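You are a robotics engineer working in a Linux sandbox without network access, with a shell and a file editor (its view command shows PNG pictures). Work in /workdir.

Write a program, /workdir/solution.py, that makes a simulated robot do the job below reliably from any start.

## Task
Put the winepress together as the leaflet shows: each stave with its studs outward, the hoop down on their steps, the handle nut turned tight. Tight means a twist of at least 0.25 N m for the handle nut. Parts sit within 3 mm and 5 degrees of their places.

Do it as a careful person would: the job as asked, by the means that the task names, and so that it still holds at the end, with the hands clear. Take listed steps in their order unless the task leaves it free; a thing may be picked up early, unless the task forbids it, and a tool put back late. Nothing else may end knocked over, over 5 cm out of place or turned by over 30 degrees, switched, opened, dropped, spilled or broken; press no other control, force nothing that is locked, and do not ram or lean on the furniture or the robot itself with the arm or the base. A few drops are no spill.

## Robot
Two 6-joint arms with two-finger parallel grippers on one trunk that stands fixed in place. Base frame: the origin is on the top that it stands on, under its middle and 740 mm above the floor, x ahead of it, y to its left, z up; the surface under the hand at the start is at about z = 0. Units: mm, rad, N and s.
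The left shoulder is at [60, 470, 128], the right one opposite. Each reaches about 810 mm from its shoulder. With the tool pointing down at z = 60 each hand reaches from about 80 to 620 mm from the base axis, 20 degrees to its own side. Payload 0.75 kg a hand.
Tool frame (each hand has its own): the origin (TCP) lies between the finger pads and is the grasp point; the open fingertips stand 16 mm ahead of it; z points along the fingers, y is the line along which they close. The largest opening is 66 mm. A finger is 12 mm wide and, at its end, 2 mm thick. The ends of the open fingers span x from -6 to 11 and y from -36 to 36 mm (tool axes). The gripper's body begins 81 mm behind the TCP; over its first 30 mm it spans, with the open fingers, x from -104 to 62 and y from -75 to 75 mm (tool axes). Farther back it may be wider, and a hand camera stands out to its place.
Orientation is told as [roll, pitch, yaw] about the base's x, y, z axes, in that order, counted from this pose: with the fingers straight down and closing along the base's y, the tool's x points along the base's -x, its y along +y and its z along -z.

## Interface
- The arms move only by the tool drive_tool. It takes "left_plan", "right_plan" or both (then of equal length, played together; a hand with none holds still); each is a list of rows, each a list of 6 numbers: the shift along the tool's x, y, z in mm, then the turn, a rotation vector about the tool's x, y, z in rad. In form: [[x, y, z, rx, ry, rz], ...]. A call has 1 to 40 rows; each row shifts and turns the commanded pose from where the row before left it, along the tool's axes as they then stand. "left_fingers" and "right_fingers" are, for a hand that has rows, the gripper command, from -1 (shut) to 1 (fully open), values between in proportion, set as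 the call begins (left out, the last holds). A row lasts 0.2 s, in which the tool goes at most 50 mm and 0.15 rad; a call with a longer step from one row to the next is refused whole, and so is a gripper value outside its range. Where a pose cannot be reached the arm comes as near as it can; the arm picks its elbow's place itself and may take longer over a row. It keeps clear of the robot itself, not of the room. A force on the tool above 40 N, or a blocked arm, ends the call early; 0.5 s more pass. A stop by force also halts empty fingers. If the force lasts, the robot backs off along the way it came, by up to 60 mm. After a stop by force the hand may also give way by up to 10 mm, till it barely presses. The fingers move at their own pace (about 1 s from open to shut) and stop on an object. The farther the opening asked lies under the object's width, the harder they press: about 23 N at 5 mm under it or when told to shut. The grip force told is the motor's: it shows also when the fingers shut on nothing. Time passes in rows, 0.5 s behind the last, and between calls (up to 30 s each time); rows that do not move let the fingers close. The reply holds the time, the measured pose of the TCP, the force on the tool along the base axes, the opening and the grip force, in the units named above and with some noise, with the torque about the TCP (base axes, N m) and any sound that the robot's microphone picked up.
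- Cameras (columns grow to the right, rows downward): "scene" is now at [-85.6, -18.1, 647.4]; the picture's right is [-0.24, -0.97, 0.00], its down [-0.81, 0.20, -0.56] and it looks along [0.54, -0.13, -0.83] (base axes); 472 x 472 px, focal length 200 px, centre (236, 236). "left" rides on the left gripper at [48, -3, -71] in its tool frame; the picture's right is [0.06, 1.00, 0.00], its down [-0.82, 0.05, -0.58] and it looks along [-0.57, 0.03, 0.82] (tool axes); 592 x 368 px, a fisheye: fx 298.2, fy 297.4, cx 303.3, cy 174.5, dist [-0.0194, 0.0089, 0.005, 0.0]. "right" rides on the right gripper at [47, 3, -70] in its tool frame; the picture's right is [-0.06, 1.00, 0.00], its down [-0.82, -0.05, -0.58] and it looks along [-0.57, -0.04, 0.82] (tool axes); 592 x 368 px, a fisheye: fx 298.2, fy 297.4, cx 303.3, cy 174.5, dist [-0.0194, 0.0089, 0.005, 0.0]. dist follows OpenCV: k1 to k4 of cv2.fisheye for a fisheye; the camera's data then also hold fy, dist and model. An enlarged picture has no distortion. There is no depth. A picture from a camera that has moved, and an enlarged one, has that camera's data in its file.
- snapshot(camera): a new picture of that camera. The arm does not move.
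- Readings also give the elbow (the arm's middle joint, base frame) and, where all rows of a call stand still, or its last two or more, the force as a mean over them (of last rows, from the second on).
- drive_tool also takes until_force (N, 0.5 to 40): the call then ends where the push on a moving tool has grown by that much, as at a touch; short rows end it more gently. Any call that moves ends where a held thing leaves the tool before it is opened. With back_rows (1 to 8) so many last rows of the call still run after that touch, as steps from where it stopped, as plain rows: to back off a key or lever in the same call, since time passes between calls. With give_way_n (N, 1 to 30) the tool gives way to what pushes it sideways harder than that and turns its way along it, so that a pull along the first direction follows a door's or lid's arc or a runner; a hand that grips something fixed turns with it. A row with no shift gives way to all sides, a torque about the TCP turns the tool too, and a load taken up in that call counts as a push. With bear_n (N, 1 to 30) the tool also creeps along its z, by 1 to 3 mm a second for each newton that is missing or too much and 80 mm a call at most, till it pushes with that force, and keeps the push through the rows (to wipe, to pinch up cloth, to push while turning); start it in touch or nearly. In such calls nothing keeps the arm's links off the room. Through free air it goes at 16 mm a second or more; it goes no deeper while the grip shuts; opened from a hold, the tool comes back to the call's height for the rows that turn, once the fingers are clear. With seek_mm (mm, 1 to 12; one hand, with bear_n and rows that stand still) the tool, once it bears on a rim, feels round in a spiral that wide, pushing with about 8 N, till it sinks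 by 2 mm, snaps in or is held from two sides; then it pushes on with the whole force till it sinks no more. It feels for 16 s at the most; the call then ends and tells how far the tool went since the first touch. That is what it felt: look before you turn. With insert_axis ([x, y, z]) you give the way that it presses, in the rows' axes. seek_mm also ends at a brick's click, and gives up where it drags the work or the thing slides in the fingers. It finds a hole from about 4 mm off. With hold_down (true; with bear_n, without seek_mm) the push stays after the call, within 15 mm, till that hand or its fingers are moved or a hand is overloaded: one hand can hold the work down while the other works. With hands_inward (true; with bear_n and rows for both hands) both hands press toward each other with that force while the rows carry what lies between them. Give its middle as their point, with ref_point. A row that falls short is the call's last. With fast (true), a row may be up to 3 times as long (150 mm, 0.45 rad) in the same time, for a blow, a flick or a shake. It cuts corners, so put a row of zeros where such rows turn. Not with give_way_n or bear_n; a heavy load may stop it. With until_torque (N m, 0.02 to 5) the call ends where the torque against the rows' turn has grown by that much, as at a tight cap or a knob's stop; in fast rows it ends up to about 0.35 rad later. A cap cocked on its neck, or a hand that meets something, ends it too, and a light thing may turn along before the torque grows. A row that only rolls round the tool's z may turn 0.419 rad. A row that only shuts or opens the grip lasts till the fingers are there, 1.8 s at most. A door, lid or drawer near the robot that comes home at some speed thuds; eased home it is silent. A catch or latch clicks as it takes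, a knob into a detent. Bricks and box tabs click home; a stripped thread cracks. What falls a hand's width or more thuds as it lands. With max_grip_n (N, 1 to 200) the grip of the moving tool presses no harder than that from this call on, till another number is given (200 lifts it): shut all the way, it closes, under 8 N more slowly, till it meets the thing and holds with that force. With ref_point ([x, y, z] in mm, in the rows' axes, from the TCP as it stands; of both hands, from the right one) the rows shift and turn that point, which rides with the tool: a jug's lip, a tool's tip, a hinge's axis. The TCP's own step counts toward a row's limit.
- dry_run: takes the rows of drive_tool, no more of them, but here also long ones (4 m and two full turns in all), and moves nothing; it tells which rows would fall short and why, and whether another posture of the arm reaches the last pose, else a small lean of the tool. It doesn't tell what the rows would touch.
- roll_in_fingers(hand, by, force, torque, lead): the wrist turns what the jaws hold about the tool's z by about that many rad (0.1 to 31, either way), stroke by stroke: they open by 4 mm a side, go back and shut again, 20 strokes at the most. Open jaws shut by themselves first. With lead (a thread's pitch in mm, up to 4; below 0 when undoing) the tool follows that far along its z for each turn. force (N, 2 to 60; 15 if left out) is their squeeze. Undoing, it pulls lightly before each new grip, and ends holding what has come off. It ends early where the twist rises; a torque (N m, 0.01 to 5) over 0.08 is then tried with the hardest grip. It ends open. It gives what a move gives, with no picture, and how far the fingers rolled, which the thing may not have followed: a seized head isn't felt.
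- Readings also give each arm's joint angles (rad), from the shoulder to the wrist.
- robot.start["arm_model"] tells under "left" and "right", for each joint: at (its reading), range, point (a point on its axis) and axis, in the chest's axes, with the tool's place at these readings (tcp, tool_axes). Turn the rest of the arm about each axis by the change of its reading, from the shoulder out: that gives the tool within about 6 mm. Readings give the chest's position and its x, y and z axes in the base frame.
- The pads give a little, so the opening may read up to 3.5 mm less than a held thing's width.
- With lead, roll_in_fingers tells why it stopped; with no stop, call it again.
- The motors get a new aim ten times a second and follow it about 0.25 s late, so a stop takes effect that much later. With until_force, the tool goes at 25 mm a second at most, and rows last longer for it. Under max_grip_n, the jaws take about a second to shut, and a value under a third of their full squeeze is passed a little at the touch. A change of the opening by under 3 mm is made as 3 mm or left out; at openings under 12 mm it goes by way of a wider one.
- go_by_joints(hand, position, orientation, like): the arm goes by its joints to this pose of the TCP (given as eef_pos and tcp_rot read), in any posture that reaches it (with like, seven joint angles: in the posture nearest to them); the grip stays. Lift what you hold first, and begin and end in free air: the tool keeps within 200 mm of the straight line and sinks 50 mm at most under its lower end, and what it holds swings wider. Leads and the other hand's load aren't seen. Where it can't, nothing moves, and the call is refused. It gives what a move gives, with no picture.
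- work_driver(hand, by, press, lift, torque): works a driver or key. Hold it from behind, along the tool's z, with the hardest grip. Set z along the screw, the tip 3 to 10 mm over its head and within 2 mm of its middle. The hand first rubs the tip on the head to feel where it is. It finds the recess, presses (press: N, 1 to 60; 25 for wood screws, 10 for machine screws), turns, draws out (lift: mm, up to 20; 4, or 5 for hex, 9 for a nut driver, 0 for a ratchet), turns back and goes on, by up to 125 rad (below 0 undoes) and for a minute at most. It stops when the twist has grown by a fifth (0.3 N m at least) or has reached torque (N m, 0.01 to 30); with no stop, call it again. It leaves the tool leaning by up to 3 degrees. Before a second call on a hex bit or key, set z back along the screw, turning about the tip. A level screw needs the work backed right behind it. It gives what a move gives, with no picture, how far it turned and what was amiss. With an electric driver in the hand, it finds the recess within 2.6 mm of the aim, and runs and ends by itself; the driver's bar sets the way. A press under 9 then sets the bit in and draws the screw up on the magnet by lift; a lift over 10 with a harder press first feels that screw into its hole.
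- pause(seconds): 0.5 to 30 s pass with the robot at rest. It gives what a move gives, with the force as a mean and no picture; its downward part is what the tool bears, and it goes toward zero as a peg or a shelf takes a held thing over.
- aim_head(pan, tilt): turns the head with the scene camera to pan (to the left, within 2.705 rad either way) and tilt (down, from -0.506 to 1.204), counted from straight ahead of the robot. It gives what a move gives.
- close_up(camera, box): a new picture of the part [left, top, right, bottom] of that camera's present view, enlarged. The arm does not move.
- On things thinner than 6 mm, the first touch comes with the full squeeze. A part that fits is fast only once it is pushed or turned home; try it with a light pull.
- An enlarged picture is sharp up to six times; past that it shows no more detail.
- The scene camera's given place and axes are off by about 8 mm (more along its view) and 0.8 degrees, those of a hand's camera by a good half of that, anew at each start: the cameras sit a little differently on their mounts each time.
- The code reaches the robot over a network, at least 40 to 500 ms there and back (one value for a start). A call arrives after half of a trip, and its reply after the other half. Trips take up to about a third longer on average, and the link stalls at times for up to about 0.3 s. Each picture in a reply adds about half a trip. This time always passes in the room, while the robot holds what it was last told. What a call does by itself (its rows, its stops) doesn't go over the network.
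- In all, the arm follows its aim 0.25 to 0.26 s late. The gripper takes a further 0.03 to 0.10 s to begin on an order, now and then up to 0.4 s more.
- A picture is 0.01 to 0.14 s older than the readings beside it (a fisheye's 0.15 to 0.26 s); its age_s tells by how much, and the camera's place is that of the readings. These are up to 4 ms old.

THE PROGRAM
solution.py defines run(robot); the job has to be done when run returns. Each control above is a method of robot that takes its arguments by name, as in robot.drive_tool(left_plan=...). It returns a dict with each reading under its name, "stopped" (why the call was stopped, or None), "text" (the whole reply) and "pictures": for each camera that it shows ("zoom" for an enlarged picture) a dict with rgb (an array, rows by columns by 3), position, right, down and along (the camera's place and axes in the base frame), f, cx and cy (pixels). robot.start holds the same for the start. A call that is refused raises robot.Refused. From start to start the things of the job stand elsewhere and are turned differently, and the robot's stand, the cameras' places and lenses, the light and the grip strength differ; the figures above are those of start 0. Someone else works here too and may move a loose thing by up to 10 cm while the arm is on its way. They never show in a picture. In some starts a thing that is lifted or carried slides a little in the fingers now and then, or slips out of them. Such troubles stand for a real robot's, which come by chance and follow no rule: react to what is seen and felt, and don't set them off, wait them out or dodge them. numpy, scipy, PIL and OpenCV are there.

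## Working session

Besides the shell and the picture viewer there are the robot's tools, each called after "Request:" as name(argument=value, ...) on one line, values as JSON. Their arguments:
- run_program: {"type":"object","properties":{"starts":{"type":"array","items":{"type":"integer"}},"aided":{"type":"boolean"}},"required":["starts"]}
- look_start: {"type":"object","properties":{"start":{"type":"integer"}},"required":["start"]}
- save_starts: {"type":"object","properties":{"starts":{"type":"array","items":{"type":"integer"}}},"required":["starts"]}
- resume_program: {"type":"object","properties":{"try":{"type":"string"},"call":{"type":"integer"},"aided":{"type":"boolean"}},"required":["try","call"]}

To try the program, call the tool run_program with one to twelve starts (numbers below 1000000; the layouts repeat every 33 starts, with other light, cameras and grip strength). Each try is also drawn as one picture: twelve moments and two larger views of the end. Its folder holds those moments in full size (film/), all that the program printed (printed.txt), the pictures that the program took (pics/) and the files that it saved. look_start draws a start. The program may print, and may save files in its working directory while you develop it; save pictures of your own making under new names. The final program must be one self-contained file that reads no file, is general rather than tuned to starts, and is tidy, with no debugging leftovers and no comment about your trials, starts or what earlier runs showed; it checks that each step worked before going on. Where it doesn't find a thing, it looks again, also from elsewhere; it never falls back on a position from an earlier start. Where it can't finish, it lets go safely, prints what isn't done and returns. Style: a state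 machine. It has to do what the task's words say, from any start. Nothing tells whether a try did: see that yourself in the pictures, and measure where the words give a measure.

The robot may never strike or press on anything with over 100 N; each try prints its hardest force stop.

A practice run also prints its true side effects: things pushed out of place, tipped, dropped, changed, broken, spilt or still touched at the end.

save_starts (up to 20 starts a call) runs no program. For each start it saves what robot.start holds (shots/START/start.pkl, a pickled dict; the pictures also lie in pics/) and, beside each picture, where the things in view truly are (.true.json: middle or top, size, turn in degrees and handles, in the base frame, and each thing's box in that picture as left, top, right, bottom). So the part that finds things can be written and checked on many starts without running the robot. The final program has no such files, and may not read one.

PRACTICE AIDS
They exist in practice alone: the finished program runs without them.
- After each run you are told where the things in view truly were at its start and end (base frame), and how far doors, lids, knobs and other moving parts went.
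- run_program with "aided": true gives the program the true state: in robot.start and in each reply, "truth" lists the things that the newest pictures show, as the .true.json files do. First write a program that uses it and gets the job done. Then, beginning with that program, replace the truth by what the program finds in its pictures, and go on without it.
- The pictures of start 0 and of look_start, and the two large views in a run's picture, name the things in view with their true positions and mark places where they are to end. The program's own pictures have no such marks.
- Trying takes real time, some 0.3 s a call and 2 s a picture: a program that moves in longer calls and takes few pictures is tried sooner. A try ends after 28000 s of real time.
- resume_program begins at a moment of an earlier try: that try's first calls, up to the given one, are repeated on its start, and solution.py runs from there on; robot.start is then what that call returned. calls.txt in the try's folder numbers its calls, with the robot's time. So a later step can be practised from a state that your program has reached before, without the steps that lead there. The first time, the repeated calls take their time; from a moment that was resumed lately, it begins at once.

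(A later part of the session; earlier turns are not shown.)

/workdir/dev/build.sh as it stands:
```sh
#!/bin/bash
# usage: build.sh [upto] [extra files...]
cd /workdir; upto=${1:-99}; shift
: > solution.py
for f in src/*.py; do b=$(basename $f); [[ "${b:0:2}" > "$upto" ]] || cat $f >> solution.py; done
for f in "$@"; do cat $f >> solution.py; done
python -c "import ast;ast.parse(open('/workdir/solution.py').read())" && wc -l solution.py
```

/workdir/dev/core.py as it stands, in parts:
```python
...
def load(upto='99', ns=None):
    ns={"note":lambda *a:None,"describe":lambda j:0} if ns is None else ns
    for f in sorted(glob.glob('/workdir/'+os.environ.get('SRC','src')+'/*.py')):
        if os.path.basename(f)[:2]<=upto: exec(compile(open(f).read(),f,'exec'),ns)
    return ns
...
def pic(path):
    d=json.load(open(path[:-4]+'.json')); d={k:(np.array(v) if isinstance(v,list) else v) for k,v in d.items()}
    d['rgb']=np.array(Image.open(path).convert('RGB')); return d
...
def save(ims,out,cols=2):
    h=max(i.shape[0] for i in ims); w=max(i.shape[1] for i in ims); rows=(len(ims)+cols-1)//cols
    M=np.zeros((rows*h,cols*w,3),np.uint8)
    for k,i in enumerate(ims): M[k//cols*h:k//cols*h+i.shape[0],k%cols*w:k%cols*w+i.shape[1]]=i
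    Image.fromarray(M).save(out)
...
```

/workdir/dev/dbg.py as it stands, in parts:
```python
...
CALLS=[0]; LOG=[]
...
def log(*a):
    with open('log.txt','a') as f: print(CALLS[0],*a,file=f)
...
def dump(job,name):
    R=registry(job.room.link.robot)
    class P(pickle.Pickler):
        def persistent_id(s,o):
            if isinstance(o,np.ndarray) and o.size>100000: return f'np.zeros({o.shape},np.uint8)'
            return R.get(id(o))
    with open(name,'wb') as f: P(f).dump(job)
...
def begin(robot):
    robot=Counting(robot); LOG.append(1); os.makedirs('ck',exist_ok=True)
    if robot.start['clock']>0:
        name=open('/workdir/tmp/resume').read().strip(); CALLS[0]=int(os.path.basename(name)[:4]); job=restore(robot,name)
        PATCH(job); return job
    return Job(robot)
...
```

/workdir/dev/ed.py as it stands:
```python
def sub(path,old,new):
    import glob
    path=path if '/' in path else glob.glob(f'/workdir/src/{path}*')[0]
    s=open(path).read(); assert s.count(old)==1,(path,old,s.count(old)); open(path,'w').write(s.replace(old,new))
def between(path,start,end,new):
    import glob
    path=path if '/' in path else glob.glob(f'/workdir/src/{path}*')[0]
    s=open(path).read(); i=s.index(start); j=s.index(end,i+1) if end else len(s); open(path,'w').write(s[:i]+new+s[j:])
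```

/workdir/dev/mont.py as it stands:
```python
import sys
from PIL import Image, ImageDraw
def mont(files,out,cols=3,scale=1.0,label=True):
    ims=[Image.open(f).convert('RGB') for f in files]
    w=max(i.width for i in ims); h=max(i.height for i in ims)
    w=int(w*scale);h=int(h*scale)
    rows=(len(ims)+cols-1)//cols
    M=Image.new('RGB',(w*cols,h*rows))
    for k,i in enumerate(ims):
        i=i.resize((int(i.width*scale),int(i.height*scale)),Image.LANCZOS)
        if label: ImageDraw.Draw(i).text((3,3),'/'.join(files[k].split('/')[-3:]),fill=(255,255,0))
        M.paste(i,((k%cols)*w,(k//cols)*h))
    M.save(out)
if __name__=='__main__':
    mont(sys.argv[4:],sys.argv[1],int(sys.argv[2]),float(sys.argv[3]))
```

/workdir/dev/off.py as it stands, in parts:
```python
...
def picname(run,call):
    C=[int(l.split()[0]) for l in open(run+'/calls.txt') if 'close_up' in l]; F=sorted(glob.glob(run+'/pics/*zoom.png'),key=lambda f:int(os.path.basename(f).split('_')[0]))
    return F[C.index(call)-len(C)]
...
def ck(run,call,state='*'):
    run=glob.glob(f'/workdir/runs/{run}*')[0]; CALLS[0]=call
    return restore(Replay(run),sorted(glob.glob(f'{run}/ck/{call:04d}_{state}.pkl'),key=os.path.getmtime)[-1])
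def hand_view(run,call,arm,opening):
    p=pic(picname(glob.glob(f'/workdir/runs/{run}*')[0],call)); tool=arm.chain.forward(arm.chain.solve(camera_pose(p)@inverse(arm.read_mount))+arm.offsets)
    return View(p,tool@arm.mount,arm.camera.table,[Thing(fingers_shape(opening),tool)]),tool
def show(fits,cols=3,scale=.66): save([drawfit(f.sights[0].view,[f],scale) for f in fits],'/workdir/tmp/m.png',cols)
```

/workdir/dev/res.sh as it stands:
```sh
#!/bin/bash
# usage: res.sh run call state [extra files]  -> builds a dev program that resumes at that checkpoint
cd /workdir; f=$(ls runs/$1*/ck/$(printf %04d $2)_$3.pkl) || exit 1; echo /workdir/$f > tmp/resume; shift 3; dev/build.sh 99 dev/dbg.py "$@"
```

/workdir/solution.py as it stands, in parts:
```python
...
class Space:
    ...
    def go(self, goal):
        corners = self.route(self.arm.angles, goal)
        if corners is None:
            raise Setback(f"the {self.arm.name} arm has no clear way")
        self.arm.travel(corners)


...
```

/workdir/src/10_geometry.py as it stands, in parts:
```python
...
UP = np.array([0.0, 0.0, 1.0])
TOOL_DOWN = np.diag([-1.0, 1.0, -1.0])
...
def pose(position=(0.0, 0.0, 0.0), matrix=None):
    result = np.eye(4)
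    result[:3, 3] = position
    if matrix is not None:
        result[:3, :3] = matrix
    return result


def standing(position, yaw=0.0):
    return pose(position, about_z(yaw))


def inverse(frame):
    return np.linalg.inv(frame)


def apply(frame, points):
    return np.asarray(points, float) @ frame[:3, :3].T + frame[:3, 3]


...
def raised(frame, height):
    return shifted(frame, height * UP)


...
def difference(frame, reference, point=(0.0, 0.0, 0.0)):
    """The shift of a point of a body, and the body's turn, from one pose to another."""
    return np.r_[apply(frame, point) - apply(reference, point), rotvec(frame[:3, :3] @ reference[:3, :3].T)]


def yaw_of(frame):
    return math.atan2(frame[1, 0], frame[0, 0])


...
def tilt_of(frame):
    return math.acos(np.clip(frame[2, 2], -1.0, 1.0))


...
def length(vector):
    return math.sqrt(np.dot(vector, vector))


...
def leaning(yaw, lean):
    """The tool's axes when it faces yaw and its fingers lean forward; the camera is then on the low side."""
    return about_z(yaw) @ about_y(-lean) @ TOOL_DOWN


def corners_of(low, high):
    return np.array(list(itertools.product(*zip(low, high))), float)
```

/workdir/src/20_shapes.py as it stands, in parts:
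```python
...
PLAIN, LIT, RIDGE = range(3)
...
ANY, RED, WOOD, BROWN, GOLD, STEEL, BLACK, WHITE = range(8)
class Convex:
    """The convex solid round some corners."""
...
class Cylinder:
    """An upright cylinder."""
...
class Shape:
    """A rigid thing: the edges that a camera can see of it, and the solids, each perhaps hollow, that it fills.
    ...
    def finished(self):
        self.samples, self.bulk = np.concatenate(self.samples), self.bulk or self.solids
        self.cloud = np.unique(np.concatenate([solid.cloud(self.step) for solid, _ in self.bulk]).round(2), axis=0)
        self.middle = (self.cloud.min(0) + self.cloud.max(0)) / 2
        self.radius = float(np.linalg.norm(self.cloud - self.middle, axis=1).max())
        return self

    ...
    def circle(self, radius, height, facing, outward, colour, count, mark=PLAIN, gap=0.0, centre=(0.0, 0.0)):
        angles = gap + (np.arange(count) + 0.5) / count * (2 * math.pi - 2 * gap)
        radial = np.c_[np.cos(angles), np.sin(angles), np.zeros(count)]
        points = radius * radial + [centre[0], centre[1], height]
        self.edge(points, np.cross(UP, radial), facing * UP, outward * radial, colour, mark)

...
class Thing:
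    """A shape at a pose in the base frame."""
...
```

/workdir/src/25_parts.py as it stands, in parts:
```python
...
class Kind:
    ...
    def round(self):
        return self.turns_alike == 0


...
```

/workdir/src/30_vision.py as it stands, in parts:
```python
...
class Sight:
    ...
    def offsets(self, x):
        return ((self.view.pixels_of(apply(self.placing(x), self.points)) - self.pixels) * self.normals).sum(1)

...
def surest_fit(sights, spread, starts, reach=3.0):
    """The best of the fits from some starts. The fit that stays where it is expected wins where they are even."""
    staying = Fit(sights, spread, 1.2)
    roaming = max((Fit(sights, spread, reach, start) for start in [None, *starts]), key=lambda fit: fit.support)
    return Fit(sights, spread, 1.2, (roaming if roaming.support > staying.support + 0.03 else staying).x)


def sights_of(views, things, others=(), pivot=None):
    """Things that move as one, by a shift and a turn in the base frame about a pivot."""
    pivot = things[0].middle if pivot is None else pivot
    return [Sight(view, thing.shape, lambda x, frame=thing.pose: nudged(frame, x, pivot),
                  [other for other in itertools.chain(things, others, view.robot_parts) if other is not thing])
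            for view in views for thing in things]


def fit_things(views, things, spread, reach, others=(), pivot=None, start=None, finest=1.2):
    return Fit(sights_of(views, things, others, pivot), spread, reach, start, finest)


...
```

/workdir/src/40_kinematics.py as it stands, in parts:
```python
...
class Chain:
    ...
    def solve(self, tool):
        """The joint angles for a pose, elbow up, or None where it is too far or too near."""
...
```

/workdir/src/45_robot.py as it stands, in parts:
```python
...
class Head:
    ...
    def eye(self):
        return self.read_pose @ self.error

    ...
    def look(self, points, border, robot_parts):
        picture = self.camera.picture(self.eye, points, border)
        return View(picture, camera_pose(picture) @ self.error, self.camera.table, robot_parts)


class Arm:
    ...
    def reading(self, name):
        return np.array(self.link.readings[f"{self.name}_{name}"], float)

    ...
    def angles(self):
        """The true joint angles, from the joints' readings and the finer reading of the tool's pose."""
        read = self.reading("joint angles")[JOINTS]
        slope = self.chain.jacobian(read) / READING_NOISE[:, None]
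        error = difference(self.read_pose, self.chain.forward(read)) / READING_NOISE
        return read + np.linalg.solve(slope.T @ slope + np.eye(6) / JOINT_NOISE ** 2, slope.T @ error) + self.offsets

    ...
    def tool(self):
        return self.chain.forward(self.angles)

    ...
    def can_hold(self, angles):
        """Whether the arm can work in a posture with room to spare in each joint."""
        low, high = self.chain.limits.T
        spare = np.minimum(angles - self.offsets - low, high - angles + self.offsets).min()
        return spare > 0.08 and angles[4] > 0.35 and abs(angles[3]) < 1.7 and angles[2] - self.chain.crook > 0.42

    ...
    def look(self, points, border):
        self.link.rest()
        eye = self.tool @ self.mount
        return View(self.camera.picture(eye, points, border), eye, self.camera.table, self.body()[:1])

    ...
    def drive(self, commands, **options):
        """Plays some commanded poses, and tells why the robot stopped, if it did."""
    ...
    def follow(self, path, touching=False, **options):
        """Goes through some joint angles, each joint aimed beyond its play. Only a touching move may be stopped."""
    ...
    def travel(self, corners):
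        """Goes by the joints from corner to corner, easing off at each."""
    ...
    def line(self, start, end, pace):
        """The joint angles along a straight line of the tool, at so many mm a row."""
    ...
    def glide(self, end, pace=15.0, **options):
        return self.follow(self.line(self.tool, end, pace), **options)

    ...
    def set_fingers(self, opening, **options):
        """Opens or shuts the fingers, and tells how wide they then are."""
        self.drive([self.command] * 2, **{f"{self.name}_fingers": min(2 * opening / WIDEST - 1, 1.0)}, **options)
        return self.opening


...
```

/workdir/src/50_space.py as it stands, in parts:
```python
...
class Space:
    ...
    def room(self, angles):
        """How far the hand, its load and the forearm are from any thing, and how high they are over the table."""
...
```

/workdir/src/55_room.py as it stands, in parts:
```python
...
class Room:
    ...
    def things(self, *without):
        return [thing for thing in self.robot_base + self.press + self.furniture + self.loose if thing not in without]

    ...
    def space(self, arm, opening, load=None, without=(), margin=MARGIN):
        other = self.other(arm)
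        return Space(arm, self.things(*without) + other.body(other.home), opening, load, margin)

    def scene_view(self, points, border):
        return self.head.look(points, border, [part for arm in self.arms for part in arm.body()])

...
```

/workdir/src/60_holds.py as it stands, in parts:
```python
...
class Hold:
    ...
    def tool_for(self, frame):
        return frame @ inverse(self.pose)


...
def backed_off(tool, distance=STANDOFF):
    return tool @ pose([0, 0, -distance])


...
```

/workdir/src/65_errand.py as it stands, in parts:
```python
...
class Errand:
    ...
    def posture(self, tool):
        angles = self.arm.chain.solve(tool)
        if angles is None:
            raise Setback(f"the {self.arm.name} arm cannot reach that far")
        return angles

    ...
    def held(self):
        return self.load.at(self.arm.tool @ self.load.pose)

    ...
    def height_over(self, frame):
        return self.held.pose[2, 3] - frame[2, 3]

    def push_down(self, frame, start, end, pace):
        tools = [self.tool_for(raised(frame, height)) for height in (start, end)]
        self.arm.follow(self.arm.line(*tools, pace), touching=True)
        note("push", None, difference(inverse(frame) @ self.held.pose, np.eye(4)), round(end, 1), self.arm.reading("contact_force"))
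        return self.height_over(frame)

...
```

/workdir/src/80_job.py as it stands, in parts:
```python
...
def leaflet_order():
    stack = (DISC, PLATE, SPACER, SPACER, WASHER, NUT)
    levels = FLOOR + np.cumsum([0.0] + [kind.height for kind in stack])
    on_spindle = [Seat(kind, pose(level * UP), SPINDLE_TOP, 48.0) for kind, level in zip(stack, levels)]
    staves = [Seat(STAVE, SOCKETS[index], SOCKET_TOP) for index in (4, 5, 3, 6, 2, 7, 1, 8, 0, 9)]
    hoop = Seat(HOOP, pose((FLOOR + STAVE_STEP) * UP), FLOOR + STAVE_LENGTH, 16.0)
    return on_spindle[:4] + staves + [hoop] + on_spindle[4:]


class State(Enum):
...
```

```bash
cd /workdir; sed -i 's/FLOOR + STAVE_LENGTH, 16.0)/FLOOR + STAVE_LENGTH, 20.0)/' src/80_job.py; cat > tmp/x.py <<'EOF'
def PATCH(job):
    job.seats=leaflet_order()[-len(job.seats):]
EOF
dev/res.sh 020_start0 528 CHOOSE tmp/x.py; cat > dev/lg.sh <<'EOF'
#!/bin/bash
# usage: lg.sh run [regex] [tail]
cd /workdir; grep -E "${2:-.}" runs/$1*/log.txt | grep -vE "^[0-9]+ [A-Z]+ [0-9]+s cpu [0-9.]+ $" | tail -${3:-60} | sed -E 's/ +/ /g' | cut -c1-${4:-170}
EOF
chmod +x dev/lg.sh
```

```text
1951 solution.py
```

Request:
resume_program(try="020_start0", call=528)

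```text
start 0: the program ran to its end; ended at 1255 s after 182 calls; force stops 0; side effects: fp nut is still touched; picture: runs/021_start0/film.png
truly, at the start (base frame, mm): press pan middle [393.0, -157.0, 100.0], turned 179.0 degrees; stave middle [435.0, 259.0, 62.0], turned -92.0 degrees; stave middle [433.0, 211.0, 62.0], turned -92.0 degrees; stave middle [431.0, 163.0, 62.0], turned -92.0 degrees; stave middle [429.0, 115.0, 62.0], turned -92.0 degrees; stave middle [427.0, 67.0, 62.0], turned -92.0 degrees; stave middle [385.0, 261.0, 62.0], turned -92.0 degrees; stave middle [383.0, 213.0, 62.0], turned -92.0 degrees; stave middle [381.0, 165.0, 62.0], turned -92.0 degrees; stave middle [379.0, 117.0, 62.0], turned -92.0 degrees; stave middle [377.0, 69.0, 62.0], turned -92.0 degrees; hoop middle [422.0, -386.0, 9.0], turned -94.0 degrees; drain disc middle [211.0, -250.0, 11.0], turned 93.0 degrees; pressing plate middle [230.0, -410.0, 15.0], turned 86.0 degrees; spacer block middle [529.0, -515.0, 15.0], turned -152.0 degrees; spacer block middle [347.0, -616.0, 15.0], turned -24.0 degrees
truly, at the end (base frame, mm): press pan middle [393.0, -157.0, 100.0], turned 179.0 degrees; stave middle [412.0, -224.0, 118.0], turned 17.0 degrees; stave middle [444.0, -202.0, 118.0], turned 53.0 degrees; stave middle [456.0, -165.0, 118.0], turned 89.0 degrees; stave middle [444.0, -128.0, 118.0], turned 125.0 degrees; stave middle [414.0, -105.0, 118.0], turned 161.0 degrees; stave middle [342.0, -200.0, 118.0], turned -55.0 degrees; stave middle [330.0, -164.0, 118.0], turned -91.0 degrees; stave middle [343.0, -127.0, 118.0], turned -127.0 degrees; stave middle [375.0, -104.0, 118.0], turned -163.0 degrees; stave middle [373.0, -224.0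, 118.0], turned -19.0 degrees; hoop middle [393.0, -164.0, 161.0], turned -53.0 degrees; drain disc middle [394.0, -164.0, 73.0], turned 75.0 degrees; pressing plate middle [393.0, -164.0, 99.0], turned 103.0 degrees; spacer block middle [393.0, -164.0, 129.0], turned -110.0 degrees; spacer block middle [393.0, -164.0, 159.0], turned 41.0 degrees
seats left 1 calls 710
```

```bash
cd /workdir; dev/lg.sh 021 . 34; ls runs/021_start0/*.jpg | tail -14 | xargs -n1 basename | tr '\n' ' '
```

```text
616 goal 0.89/29 [-0.1 0.4 -0.3 -0. 0. -0. ]
619 push [ 0.5 1.1 12. -0.2 -0. 0.4] 12.0 [0.3 3.1 4.6]
620 push [ 0.1 0.4 0.9 -0.1 -0.1 0.2] -1.5 [-2.7 -1. 6. ]
625 check 0.88/117 [-0.3 0.2 0.4 0.1 -0.2 0.1]
625 check 0.49/8 [-0. -0.1 -0. 0.2 -0. 0.1]
625 plan hoop right [ 424. -385. -0.] cost 0/3 slide 16 lean -0 
629 seen 0.64/200 [ 0.1 0.9 0.2 -0. -0.1 -0. ]
635 grasp [ 1.3 1. 1.2 0.3 -0.4 0.3] 4.3
638 held 0.67/175 [-0.1 -0.3 1.1 -0.5 0.1 -0.1]
641 held 0.61/175 [ 0. 0. -0.2 -0.4 0. 0. ]
644 push [-0.1 0.3 17.2 0.1 0.2 0.2] 16.0 [1.2 1.5 3.9]
649 check 0.75/170 [-0.3 0.3 0.2 0.2 0. -0. ]
649 check 0.82/180 [ 0.7 -0.3 -0.8 -0.1 -0.1 0. ]
649 plan thrust washer right [311. 81. -0.] cost 4/1 slide 0 lean 15 
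653 seen 0.82/101 [-1.9 -0.4 0.1 0.1 -0. 0. ]
659 grasp [-0. -0. 0.1 0.3 -0.2 -0. ] 37.4
662 held 0.75/89 [ 0.2 -0.1 -0. 0.3 -0.7 -0. ]
665 held 0.87/89 [ 0.1 -0. 0.1 -0.5 0.5 0. ]
668 push [-0.3 0.6 20.5 -0.2 -0.1 0.3] 18.0 [10.1 8.9 3.7]
669 push [ 0. 0.6 0. -0.1 -0.4 -0. ] -1.5 [3.7 3.1 9.7]
674 check 0.87/57 [-0.5 0.1 0. 0.1 -0.3 0. ]
674 check 0.92/55 [-0. -0.1 -0.3 0. -0.1 0. ]
674 plan handle nut left [ 87. 183. -0.] cost 0/0 slide 0 lean -0 -> [215. 0. 0.]
679 seen 0.81/95 [-0.3 -1.4 0.5 -0. -0.1 -0.1]
683 grasp [ 0.5 0.4 -1.7 0. 0.4 0.1] 13.7
686 held 0.72/68 [-0.4 0.3 2.4 0.5 -0.2 0.2]
689 held 0.78/72 [-0.1 -0.1 -2.7 0. 1.5 -0.9]
692 push [-0. 0.5 0.6 0.1 -0.1 -0. ] -1.5 [ 2.3 -3.7 7.2]
697 check 0.89/102 [-0.1 0.1 0.3 0.8 0.3 -0.1]
697 check 0.90/30 [ 0.4 0.8 0.4 -1.2 -0.2 -0.5]
697 plan handle nut right [215. 0. 0.] cost 0/3 slide 0 lean 0 
702 seen 0.72/102 [-0.7 0.8 -1.3 -0. -0.1 -0. ]
706 grasp [-0.9 0.8 -0.5 0.1 0.1 -0.1] 13.7
709 held 0.76/76 [-1.6 -0.1 3.4 0.1 2.5 0.9]
n0649_check+.jpg n0649_check.jpg n0653_seen.jpg n0662_held.jpg n0665_held.jpg n0674_check+.jpg n0674_check.jpg n0679_seen.jpg n0686_held.jpg n0689_held.jpg n0697_check+.jpg n0697_check.jpg n0702_seen.jpg n0709_held.jpg 
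```

```bash
cd /workdir/runs/021_start0; python ../../dev/mont.py ../../tmp/m.png 3 0.66 n0641_held.jpg n0649_check+.jpg n0674_check+.jpg n0702_seen.jpg n0709_held.jpg n0689_held.jpg
```

```text
(no output)
```

View /workdir/tmp/m.png

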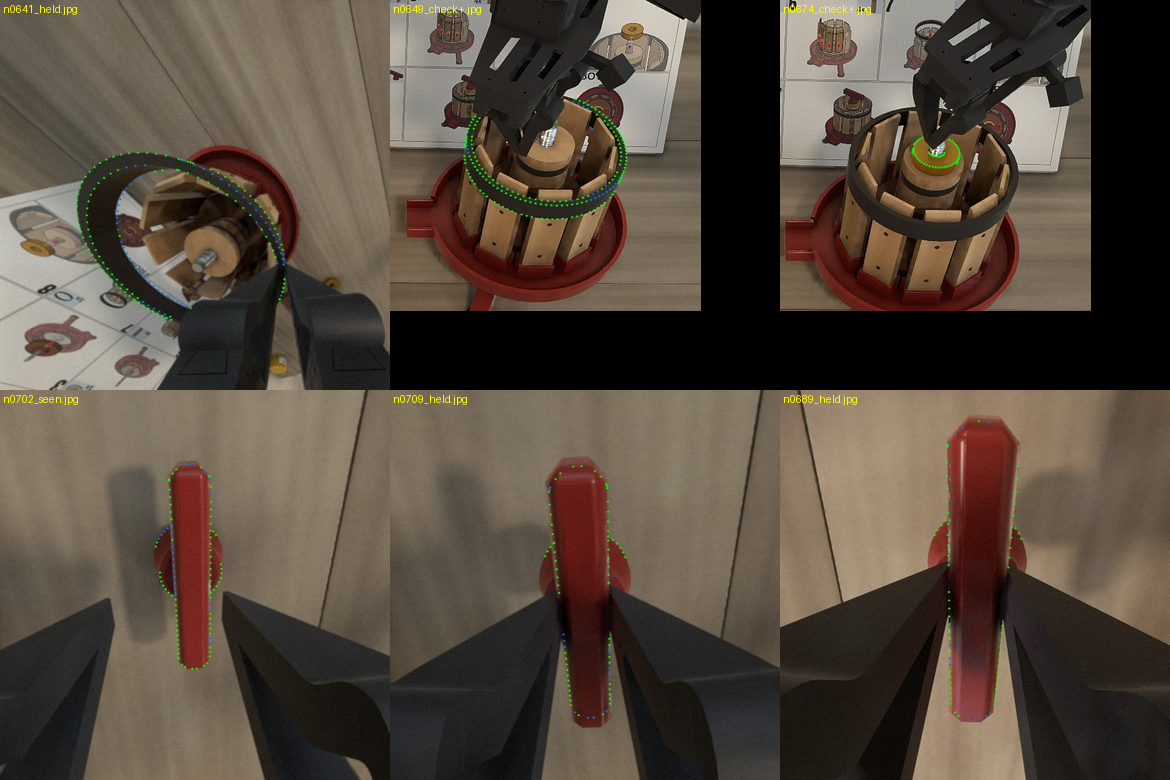

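```bash
cd /workdir; cat > tmp/a.py <<'EOF'
exec(open('/workdir/dev/off.py').read())
R='/workdir/runs/021_start0'
a=pic(picname(R,697))['rgb']; b=pic(picname(R,689))['rgb']; c=pic(picname(R,696))['rgb']
g=lambda im,k=1.5: np.clip(im*k,0,255).astype(np.uint8)
save([g(cv2.resize(a[120:350,120:350],(560,560),interpolation=cv2.INTER_CUBIC)),g(cv2.resize(b[20:300,160:440],(560,560),interpolation=cv2.INTER_CUBIC))],'tmp/m.png',2)
EOF
python tmp/a.py
```

```text
(no output)
```

View /workdir/tmp/m.png

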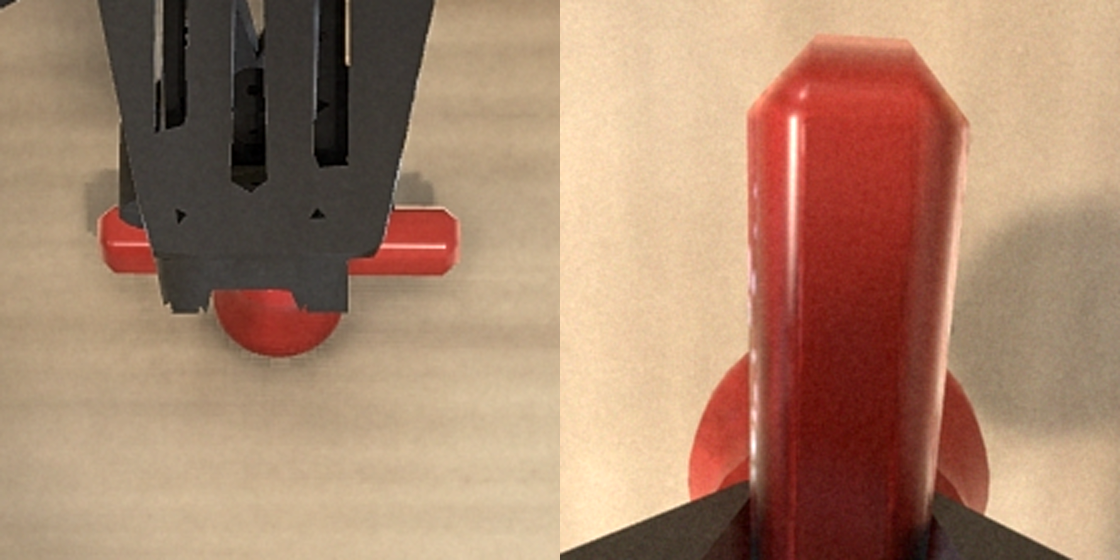

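```bash
cd /workdir; cat > tmp/a.py <<'EOF'
exec(open('/workdir/dev/off.py').read())
note=lambda *a:None
R='021_start0'; cases=[]
for c0,st,call,op in ((680,'GRASP',679,34),(703,'GRASP',702,34),(694,'CHECK',696,34),(687,'LOWER',686,14),(687,'LOWER',689,14),(710,'LOWER',709,14)):
    job=ck(R,c0,st); e=job.errand; v,tool=hand_view(R,call,e.arm,op)
    cases.append([v,e.part.pose if op>20 else tool@e.hold.pose])
def shape(p):
    s=Shape([Cylinder(11.0,0.0,22.0)]); bar=Convex(np.concatenate([corners_of(-h,h)+p[4]*UP for h in p[:3]-p[3]*(1-np.eye(3))]))
    for a,b,f,g in bar.edges: s.line(a,b,f,g,RED,min(3.0,length(b-a)/5),RIDGE)
    s.solids.append((bar,None)); s.circle(p[5],0.0,-1,1,RED,60,RIDGE); s.circle(p[6],22.0,1,1,RED,40,RIDGE); return s.finished()
def score(p,reach=1.2,keep=False):
    s=shape(p); tot=[]; F=[]
    for c in cases:
        f=surest_fit(sights_of([c[0]],[Thing(s,c[1])]),(3,3,3,.03,.03,.03),[(0,0,z,0,0,0) for z in (-3,3)]) if reach>2 else fit_things([c[0]],[Thing(s,c[1])],(3,3,3,.03,.03,.03),1.2)
        g=f.sights[0]; d=np.abs(g.found-g.offsets(f.x)[:,None]); tot.append((g.edges*np.exp(-(d/1.5)**2)).max(1).mean()); F.append(f)
        if keep: c[1]=f.pose
    return np.mean(tot),F
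p=np.array([41.8,7,8,4,30,15.8,13.]); best,F=score(p,3,True); print(best)
for it,step in enumerate((.6,.4,.3,.2,.1)):
    for k in range(7):
        for d in (step,-step):
            while True:
                q=p.copy(); q[k]+=d; s,_=score(q)
                if s>best+.001: best,p=s,q
                else: break
    best,F=score(p,1.2,True); print(p.round(2).tolist(),best)
print([(round(f.support,2),f.pose[2,3].round(1),round(np.degrees(tilt_of(f.pose)),1)) for f in F]); show(F)
EOF
python tmp/a.py
```

```text
0.7226702847559615
[43.0, 7.0, 8.0, 4.0, 30.0, 15.8, 13.0] 0.7380305200944081
[43.0, 7.0, 8.0, 4.0, 29.6, 15.8, 13.0] 0.7430023048493156
[43.3, 7.0, 8.0, 4.0, 29.6, 15.8, 13.0] 0.7483991144039427
[43.3, 7.0, 8.0, 4.0, 29.6, 15.8, 13.0] 0.7155344297163903
[43.4, 7.1, 8.0, 4.1, 29.6, 16.0, 13.1] 0.733974772280103
[(0.91, np.float64(-0.4), np.float64(2.9)), (0.86, np.float64(-2.3), np.float64(2.1)), (0.92, np.float64(-0.7), np.float64(1.9)), (0.73, np.float64(37.4), np.float64(3.3)), (0.86, np.float64(40.2), np.float64(1.9)), (0.7, np.float64(28.6), np.float64(2.9))]
```

View /workdir/tmp/m.png

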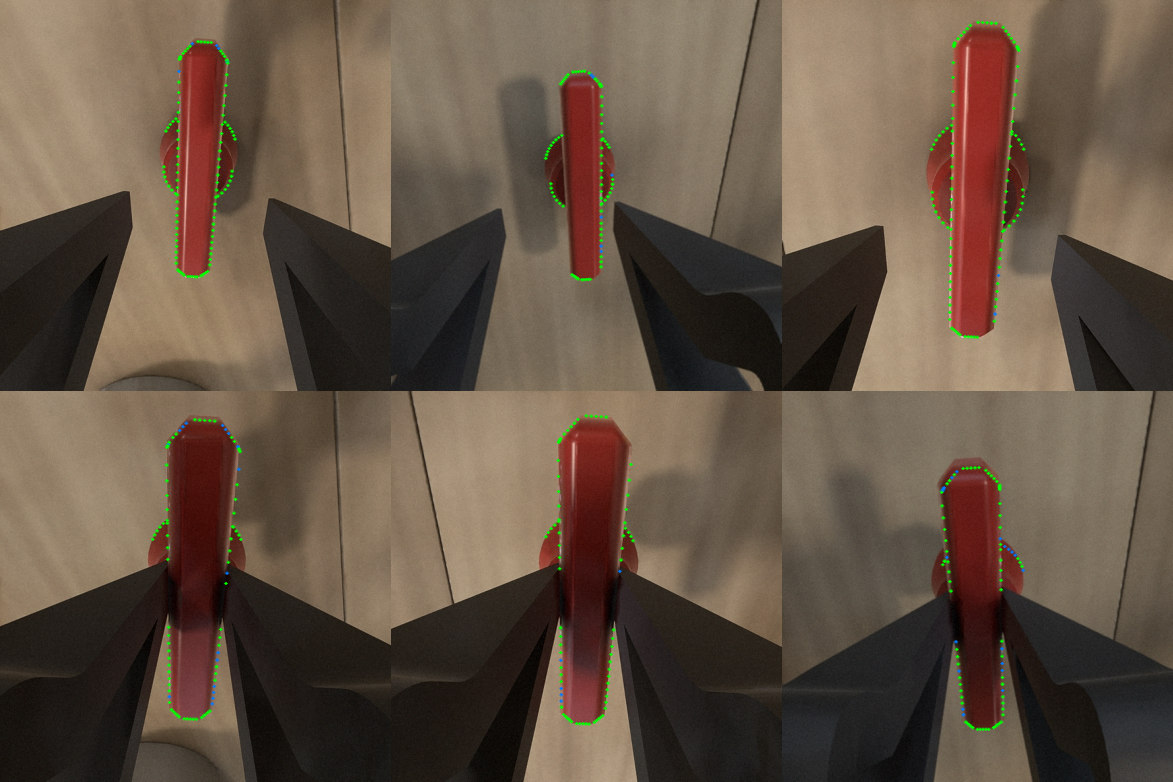

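```bash
cd /workdir; cat > tmp/x.py <<'EOF'
def run(robot):
    job=begin(robot); e=job.errand; arm=e.arm; room=job.room; F=e.leave.frame
    print(e.load.pose[:3,3],arm.chain.limits[5],arm.chain.sense)
    room.space(arm,14,e.load).go(e.posture(e.tool_for(raised(F,38))))
    def st(tag): print(tag,difference(inverse(F)@e.held.pose,np.eye(4))[:3],f'q6 {arm.angles[5]:.2f}',arm.reading('contact_force'),(arm.reading('wrist_torque')*100).round(),arm.opening)
    arm.glide(e.tool_for(raised(F,22)),6.); arm.glide(e.tool_for(raised(F,14)),3.); st('hover')
    for h in (8,5,2):
        e.push_down(F,h+3,h,2.); st(h)
        if e.height_over(F)>h+2.5: break
    z=e.height_over(F)-2.0
    for k in range(1,7):
        a=lambda t: e.tool_for(raised(F,z-3*t/(2*np.pi))@standing([0,0,0],-t))
        path=[arm.chain.solve(a(t)) for t in np.linspace(k*.4-.4,k*.4,5)[1:]]
        if not arm.can_hold(path[-1]): break
        print(arm.follow(path,touching=True),end=' '); st(round(k*.4,1))
    arm.set_fingers(34); st('open'); held=e.held; arm.glide(backed_off(arm.tool))
    for v in (arm.look(held.points,15.),room.scene_view(held.points,20.)):
        f=fit_things([v],[held],(2,2,5,.03,.03,.1),4.,room.things(),held.pose[:3,3]); note('nut',f,f.x); print(f.support,(f.pose-F)[:3,3])
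    job.state=State.DONE; e.part.pose=held.pose; dump(job,f'ck/{CALLS[0]:04d}_X.pkl'); print(CALLS)
EOF
ls runs/021_start0/ck | tail -5 | tr '\n' ' '; dev/res.sh 021_start0 707 CARRY tmp/x.py
```

```text
0703_GRASP.pkl 0707_CARRY.pkl 0710_DONE.pkl 0710_LOWER.pkl 0710_TIGHTEN.pkl 1968 solution.py
```

Request:
resume_program(try="021_start0", call=707)

```text
start 0: the program ran to its end; ended at 1275 s after 16 calls; force stops 0; side effects: none; picture: runs/022_start0/film.png
truly, at the start (base frame, mm): press pan middle [393.0, -157.0, 100.0], turned 179.0 degrees; stave middle [435.0, 259.0, 62.0], turned -92.0 degrees; stave middle [433.0, 211.0, 62.0], turned -92.0 degrees; stave middle [431.0, 163.0, 62.0], turned -92.0 degrees; stave middle [429.0, 115.0, 62.0], turned -92.0 degrees; stave middle [427.0, 67.0, 62.0], turned -92.0 degrees; stave middle [385.0, 261.0, 62.0], turned -92.0 degrees; stave middle [383.0, 213.0, 62.0], turned -92.0 degrees; stave middle [381.0, 165.0, 62.0], turned -92.0 degrees; stave middle [379.0, 117.0, 62.0], turned -92.0 degrees; stave middle [377.0, 69.0, 62.0], turned -92.0 degrees; hoop middle [422.0, -386.0, 9.0], turned -94.0 degrees; drain disc middle [211.0, -250.0, 11.0], turned 93.0 degrees; pressing plate middle [230.0, -410.0, 15.0], turned 86.0 degrees; spacer block middle [529.0, -515.0, 15.0], turned -152.0 degrees; spacer block middle [347.0, -616.0, 15.0], turned -24.0 degrees
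truly, at the end (base frame, mm): press pan middle [393.0, -157.0, 100.0], turned 179.0 degrees; stave middle [412.0, -224.0, 118.0], turned 17.0 degrees; stave middle [444.0, -202.0, 118.0], turned 53.0 degrees; stave middle [456.0, -165.0, 118.0], turned 89.0 degrees; stave middle [444.0, -128.0, 118.0], turned 125.0 degrees; stave middle [414.0, -105.0, 118.0], turned 161.0 degrees; stave middle [342.0, -200.0, 118.0], turned -55.0 degrees; stave middle [330.0, -164.0, 118.0], turned -91.0 degrees; stave middle [343.0, -127.0, 118.0], turned -127.0 degrees; stave middle [375.0, -104.0, 118.0], turned -163.0 degrees; stave middle [373.0, -224.0, 118.0], turned -19.0 degrees; hoop middle [393.0, -164.0, 161.0], turned -53.0 degrees; drain disc middle [394.0, -164.0, 73.0], turned 75.0 degrees; pressing plate middle [393.0, -164.0, 99.0], turned 103.0 degrees; spacer block middle [393.0, -164.0, 129.0], turned -110.0 degrees; spacer block middle [393.0, -164.0, 159.0], turned 41.0 degrees
[ 0.8  0.  41.9] [-3.1  3.1] 1.0
hover [-1.3 -1.1 16.7] q6 0.02 [13.3 12.   6.7] [-14.  35.   2.] 13.7
8 [0.5 0.1 9.2] q6 0.02 [14.5 13.3  8.5] [-47.  34.  -2.] 13.7
5 [0.7 0.1 9.1] q6 0.02 [14.1 12.8 10.6] [-24.  45.  -6.] 13.7
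None 0.4 [ 0.6 -0.1  9. ] q6 0.42 [3.6 2.  8. ] [-9. -7.  5.] 13.7
None 0.8 [ 0.6 -0.1  8.8] q6 0.82 [ 6.1  5.1 12.1] [-14.  -7.   9.] 13.7
None 1.2 [ 0.5 -0.4  8.6] q6 1.22 [ 6.3  5.  12.6] [  6. -16.   8.] 13.7
None 1.6 [ 0.2 -0.6  8.5] q6 1.61 [2.6 1.1 9.9] [  6. -14.   6.] 13.7
None 2.0 [ 0.2 -0.5  8.3] q6 2.02 [ 1.2  0.2 10.2] [ -5. -30.   5.] 13.7
None 2.4 [-0.1 -0.4  8.3] q6 2.42 [-6.8 -6.7  0.9] [ 21. -28.   6.] 13.7
open [ 0.2 -0.2  6.2] q6 2.42 [-6.3 -4.5 -0.1] [-15.  19.   2.] 33.6
0.7261776328086853 [-0.1 -0.4  9.1]
0.8954686522483826 [ 0.6 -0.1  9.2]
[723]
```

```bash
cd /workdir; cat > tmp/x.py <<'EOF'
def run(robot):
    job=begin(robot); e=job.errand; arm=e.arm; room=job.room; F=e.leave.frame; nut=e.part
    def see():
        v=[arm.look(nut.points,15.),room.scene_view(nut.points,20.)]
        f=surest_fit(sights_of(v,[nut],room.things(),nut.pose[:3,3]),(.5,.5,3,.005,.005,.2),[(0,0,z,0,0,a) for z in (-2,0,2) for a in (-.15,0,.15)]); note('nut',f,f.x); nut.pose=f.pose; print('see',f'{f.support:.2f}',(f.pose-F)[:3,3],f.x[5].round(2))
    def st(tag): print(tag,(apply(arm.tool,[0,0,15.4])-F[:3,3]),f'q6 {arm.angles[5]:.3f}',(arm.reading('wrist_torque')*100).round(),arm.opening)
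    def tool(yaw,h): return pose(F[:3,3]+(h+15.4)*UP,leaning(yaw,0))
    def roll(q6,step,**o):
        a=arm.angles; n=math.ceil(abs(q6-a[5])/step); return arm.follow([np.r_[a[:5],t] for t in np.linspace(a[5],q6,n+1)[1:]],touching=True,**o)
    arm.set_fingers(50.)
    for k in range(9):
        see(); h=nut.pose[2,3]-F[2,3]; bar=yaw_of(nut.pose)
        yaw=min((bar-.55+j*np.pi for j in (0,1)),key=lambda y:abs(arm.chain.solve(tool(y,h+50))[5]+1.8))
        arm.travel([arm.chain.solve(tool(yaw,h+50))]); arm.glide(tool(yaw,h+23),8.); q=arm.angles[5]
        s=roll(q+np.pi+.55,.1,until_torque=.25); turned=max(arm.angles[5]-q-.55,0); st(k); nut.pose=raised(nut.pose,-turned*3/2/np.pi)@standing([0,0,0],-turned)
        if s: print(s,room.link.readings['text'][:300]); break
        arm.glide(tool(yaw_of(arm.tool@pose(matrix=TOOL_DOWN))+.15,h+50),8.)
    dump(job,f'ck/{CALLS[0]:04d}_X.pkl'); print(CALLS)
    for k in range(14):
        c=arm.command@standing([0,0,0],.03); s=arm.drive([c,c,c]); st(s)
        if abs(arm.reading('wrist_torque')[2])>1.5: break
EOF
dev/res.sh 022_start0 723 X tmp/x.py
```

```text
1970 solution.py
```

Request:
resume_program(try="022_start0", call=723)

```text
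start 0: the program crashed; ended at 1294 s after 8 calls; force stops 0; side effects: fp nut is still touched; picture: runs/023_start0/film.png
truly, at the start (base frame, mm): press pan middle [393.0, -157.0, 100.0], turned 179.0 degrees; stave middle [435.0, 259.0, 62.0], turned -92.0 degrees; stave middle [433.0, 211.0, 62.0], turned -92.0 degrees; stave middle [431.0, 163.0, 62.0], turned -92.0 degrees; stave middle [429.0, 115.0, 62.0], turned -92.0 degrees; stave middle [427.0, 67.0, 62.0], turned -92.0 degrees; stave middle [385.0, 261.0, 62.0], turned -92.0 degrees; stave middle [383.0, 213.0, 62.0], turned -92.0 degrees; stave middle [381.0, 165.0, 62.0], turned -92.0 degrees; stave middle [379.0, 117.0, 62.0], turned -92.0 degrees; stave middle [377.0, 69.0, 62.0], turned -92.0 degrees; hoop middle [422.0, -386.0, 9.0], turned -94.0 degrees; drain disc middle [211.0, -250.0, 11.0], turned 93.0 degrees; pressing plate middle [230.0, -410.0, 15.0], turned 86.0 degrees; spacer block middle [529.0, -515.0, 15.0], turned -152.0 degrees; spacer block middle [347.0, -616.0, 15.0], turned -24.0 degrees
truly, at the end (base frame, mm): press pan middle [393.0, -157.0, 100.0], turned 179.0 degrees; stave middle [412.0, -224.0, 118.0], turned 17.0 degrees; stave middle [444.0, -202.0, 118.0], turned 53.0 degrees; stave middle [456.0, -165.0, 118.0], turned 89.0 degrees; stave middle [444.0, -128.0, 118.0], turned 125.0 degrees; stave middle [414.0, -105.0, 118.0], turned 161.0 degrees; stave middle [342.0, -200.0, 118.0], turned -55.0 degrees; stave middle [330.0, -164.0, 118.0], turned -91.0 degrees; stave middle [343.0, -127.0, 118.0], turned -127.0 degrees; stave middle [375.0, -104.0, 118.0], turned -163.0 degrees; stave middle [373.0, -224.0, 118.0], turned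 -19.0 degrees; hoop middle [393.0, -164.0, 161.0], turned -53.0 degrees; drain disc middle [394.0, -164.0, 73.0], turned 75.0 degrees; pressing plate middle [393.0, -164.0, 99.0], turned 103.0 degrees; spacer block middle [393.0, -164.0, 129.0], turned -110.0 degrees; spacer block middle [393.0, -164.0, 159.0], turned 41.0 degrees
see 0.90 [0.2 0.1 9.7] -0.0
0 [-1.9 -0.3 33.5] q6 3.006 [  2. -14.   8.] 49.8
Traceback (most recent call last):
  File "solution.py", line 1966, in run
    arm.glide(tool(yaw_of(arm.tool@pose(matrix=TOOL_DOWN))+.15,h+50),8.)
    ~~~~~~~~~^^^^^^^^^^^^^^^^^^^^^^^^^^^^^^^^^^^^^^^^^^^^^^^^^^^^^^^^^^^
  File "solution.py", line 1115, in glide
    return self.follow(self.line(self.tool, end, pace), **options)
           ~~~~~~~~~~~^^^^^^^^^^^^^^^^^^^^^^^^^^^^^^^^^^^^^^^^^^^^
  File "solution.py", line 1085, in follow
    stopped = self.drive(commands, **options)
  File "solution.py", line 1072, in drive
    stopped = self.link.move("drive_tool", **{f"{self.name}_plan": rows}, **options)
  File "solution.py", line 916, in move
    self.readings, self.rested = getattr(self.robot, control)(**arguments), control == "pause"
                                 ~~~~~~~~~~~~~~~~~~~~~~~~~~~~^^^^^^^^^^^^^
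  File "solution.py", line 1911, in g
    r=f(**k)
Refused: row 1 steps farther than a row can; nothing moved
```

```bash
cd /workdir; python - <<'EOF'
exec(open('/workdir/dev/ed.py').read())
between('tmp/x.py','        yaw=min(','    dump(job','''        yaw=min((bar+j*np.pi for j in (0,1)),key=lambda y:abs(arm.chain.solve(tool(y,h+50))[5]+1.3))
        arm.travel([arm.chain.solve(tool(yaw,h+50))]); arm.glide(tool(yaw,h+23),8.); q=arm.angles[5]
        s=roll(2.6,.1,until_torque=.25); turned=max(arm.angles[5]-q-.96,0); st(k); nut.pose=raised(nut.pose,-turned*3/2/np.pi)@standing([0,0,0],-turned)
        if s: print(s,room.link.readings['text'][:300]); break
        roll(2.3,.14); arm.glide(backed_off(arm.tool,27),8.)
''')
EOF
dev/res.sh 022_start0 723 X tmp/x.py
```

```text
1970 solution.py
```

Request:
resume_program(try="022_start0", call=723)

```text
start 0: the program ran to its end; ended at 1520 s after 95 calls; force stops 0; side effects: none; picture: runs/024_start0/film.png
truly, at the start (base frame, mm): press pan middle [393.0, -157.0, 100.0], turned 179.0 degrees; stave middle [435.0, 259.0, 62.0], turned -92.0 degrees; stave middle [433.0, 211.0, 62.0], turned -92.0 degrees; stave middle [431.0, 163.0, 62.0], turned -92.0 degrees; stave middle [429.0, 115.0, 62.0], turned -92.0 degrees; stave middle [427.0, 67.0, 62.0], turned -92.0 degrees; stave middle [385.0, 261.0, 62.0], turned -92.0 degrees; stave middle [383.0, 213.0, 62.0], turned -92.0 degrees; stave middle [381.0, 165.0, 62.0], turned -92.0 degrees; stave middle [379.0, 117.0, 62.0], turned -92.0 degrees; stave middle [377.0, 69.0, 62.0], turned -92.0 degrees; hoop middle [422.0, -386.0, 9.0], turned -94.0 degrees; drain disc middle [211.0, -250.0, 11.0], turned 93.0 degrees; pressing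 plate middle [230.0, -410.0, 15.0], turned 86.0 degrees; spacer block middle [529.0, -515.0, 15.0], turned -152.0 degrees; spacer block middle [347.0, -616.0, 15.0], turned -24.0 degrees
truly, at the end (base frame, mm): press pan middle [393.0, -157.0, 100.0], turned 179.0 degrees; stave middle [412.0, -224.0, 118.0], turned 17.0 degrees; stave middle [444.0, -202.0, 118.0], turned 53.0 degrees; stave middle [456.0, -165.0, 118.0], turned 89.0 degrees; stave middle [444.0, -128.0, 118.0], turned 125.0 degrees; stave middle [414.0, -105.0, 118.0], turned 161.0 degrees; stave middle [342.0, -200.0, 118.0], turned -55.0 degrees; stave middle [330.0, -164.0, 118.0], turned -91.0 degrees; stave middle [343.0, -127.0, 118.0], turned -127.0 degrees; stave middle [375.0, -104.0, 118.0], turned -163.0 degrees; stave middle [373.0, -224.0, 118.0], turned -19.0 degrees; hoop middle [393.0, -164.0, 161.0], turned -53.0 degrees; drain disc middle [394.0, -164.0, 73.0], turned 75.0 degrees; pressing plate middle [393.0, -164.0, 99.0], turned 103.0 degrees; spacer block middle [393.0, -164.0, 129.0], turned -110.0 degrees; spacer block middle [393.0, -164.0, 159.0], turned 41.0 degrees
see 0.89 [0.2 0.1 9.7] -0.0
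0 [-0.1 -1.6 33.4] q6 2.592 [ 26. -23.  10.] 49.8
see 0.89 [-0.1  0.2  9.2] -0.01
1 [-1.  -1.7 34.7] q6 2.588 [ -9. -10.   4.] 49.6
see 0.91 [-0.1  0.6  8.2] 0.02
2 [-1.4 -1.3 34.6] q6 2.601 [ 24. -24.   4.] 49.8
see 0.89 [-0.1  0.3  7.5] 0.03
3 [-0.5 -1.  32.4] q6 2.593 [-28.  18.   3.] 49.8
see 0.90 [-0.2  0.5  6.6] -0.02
4 [-2.1 -0.4 33.1] q6 2.594 [12.  3.  6.] 49.6
see 0.90 [-0.2  0.4  5.7] 0.01
5 [-1.2 -1.3 32.2] q6 2.594 [-10.  12.   4.] 49.6
see 0.88 [-0.2  0.3  4.9] 0.01
6 [-1.3 -0.9 31.2] q6 2.598 [-29.  22.   6.] 49.8
see 0.89 [-0.2  0.4  4. ] -0.0
7 [-1.6 -0.8 28.9] q6 2.594 [  5. -19.   3.] 49.6
see 0.91 [0.  0.4 3.1] 0.01
8 [-1.4 -0.3 28.9] q6 2.595 [-26.  26.   5.] 49.8
[804]
None [-2.2  2.  52.8] q6 2.333 [-28.  20.   4.] 49.6
None [-3.2  0.9 53.1] q6 2.362 [ 22. -28.   0.] 49.6
None [-2.9  1.2 53.1] q6 2.387 [-20.  16.   2.] 49.6
None [-3.2  1.6 52.9] q6 2.424 [15. -3.  3.] 49.6
None [-2.7  1.2 52.9] q6 2.448 [-2. 18.  2.] 49.6
None [-3.4  2.  52.8] q6 2.482 [-15.   5.  -1.] 49.6
None [-3.   1.5 52.8] q6 2.511 [-3. 15.  5.] 49.6
None [-3.3  1.3 53.1] q6 2.546 [ 19. -28.   4.] 49.6
None [-2.4  2.  53.2] q6 2.570 [-29.  23.   0.] 49.6
None [-2.2  2.1 53.1] q6 2.602 [-27.  21.   0.] 49.6
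None [-2.7  1.8 53.1] q6 2.630 [ 18. -27.  -1.] 49.6
None [-2.3  1.9 53. ] q6 2.660 [-31.  19.   1.] 49.6
None [-2.1  2.2 52.5] q6 2.688 [-21.  16.   0.] 49.6
None [-3.   1.3 52.5] q6 2.718 [ 23. -26.   1.] 49.6
```

```bash
cd /workdir; sed -i 's/turned\*3\/2/turned*1.75\/2/; s/for k in range(9):/for k in range(6):/; s/for k in range(14):/for k in range(16):/' tmp/x.py; dev/res.sh 024_start0 804 X tmp/x.py
```

```text
1970 solution.py
```

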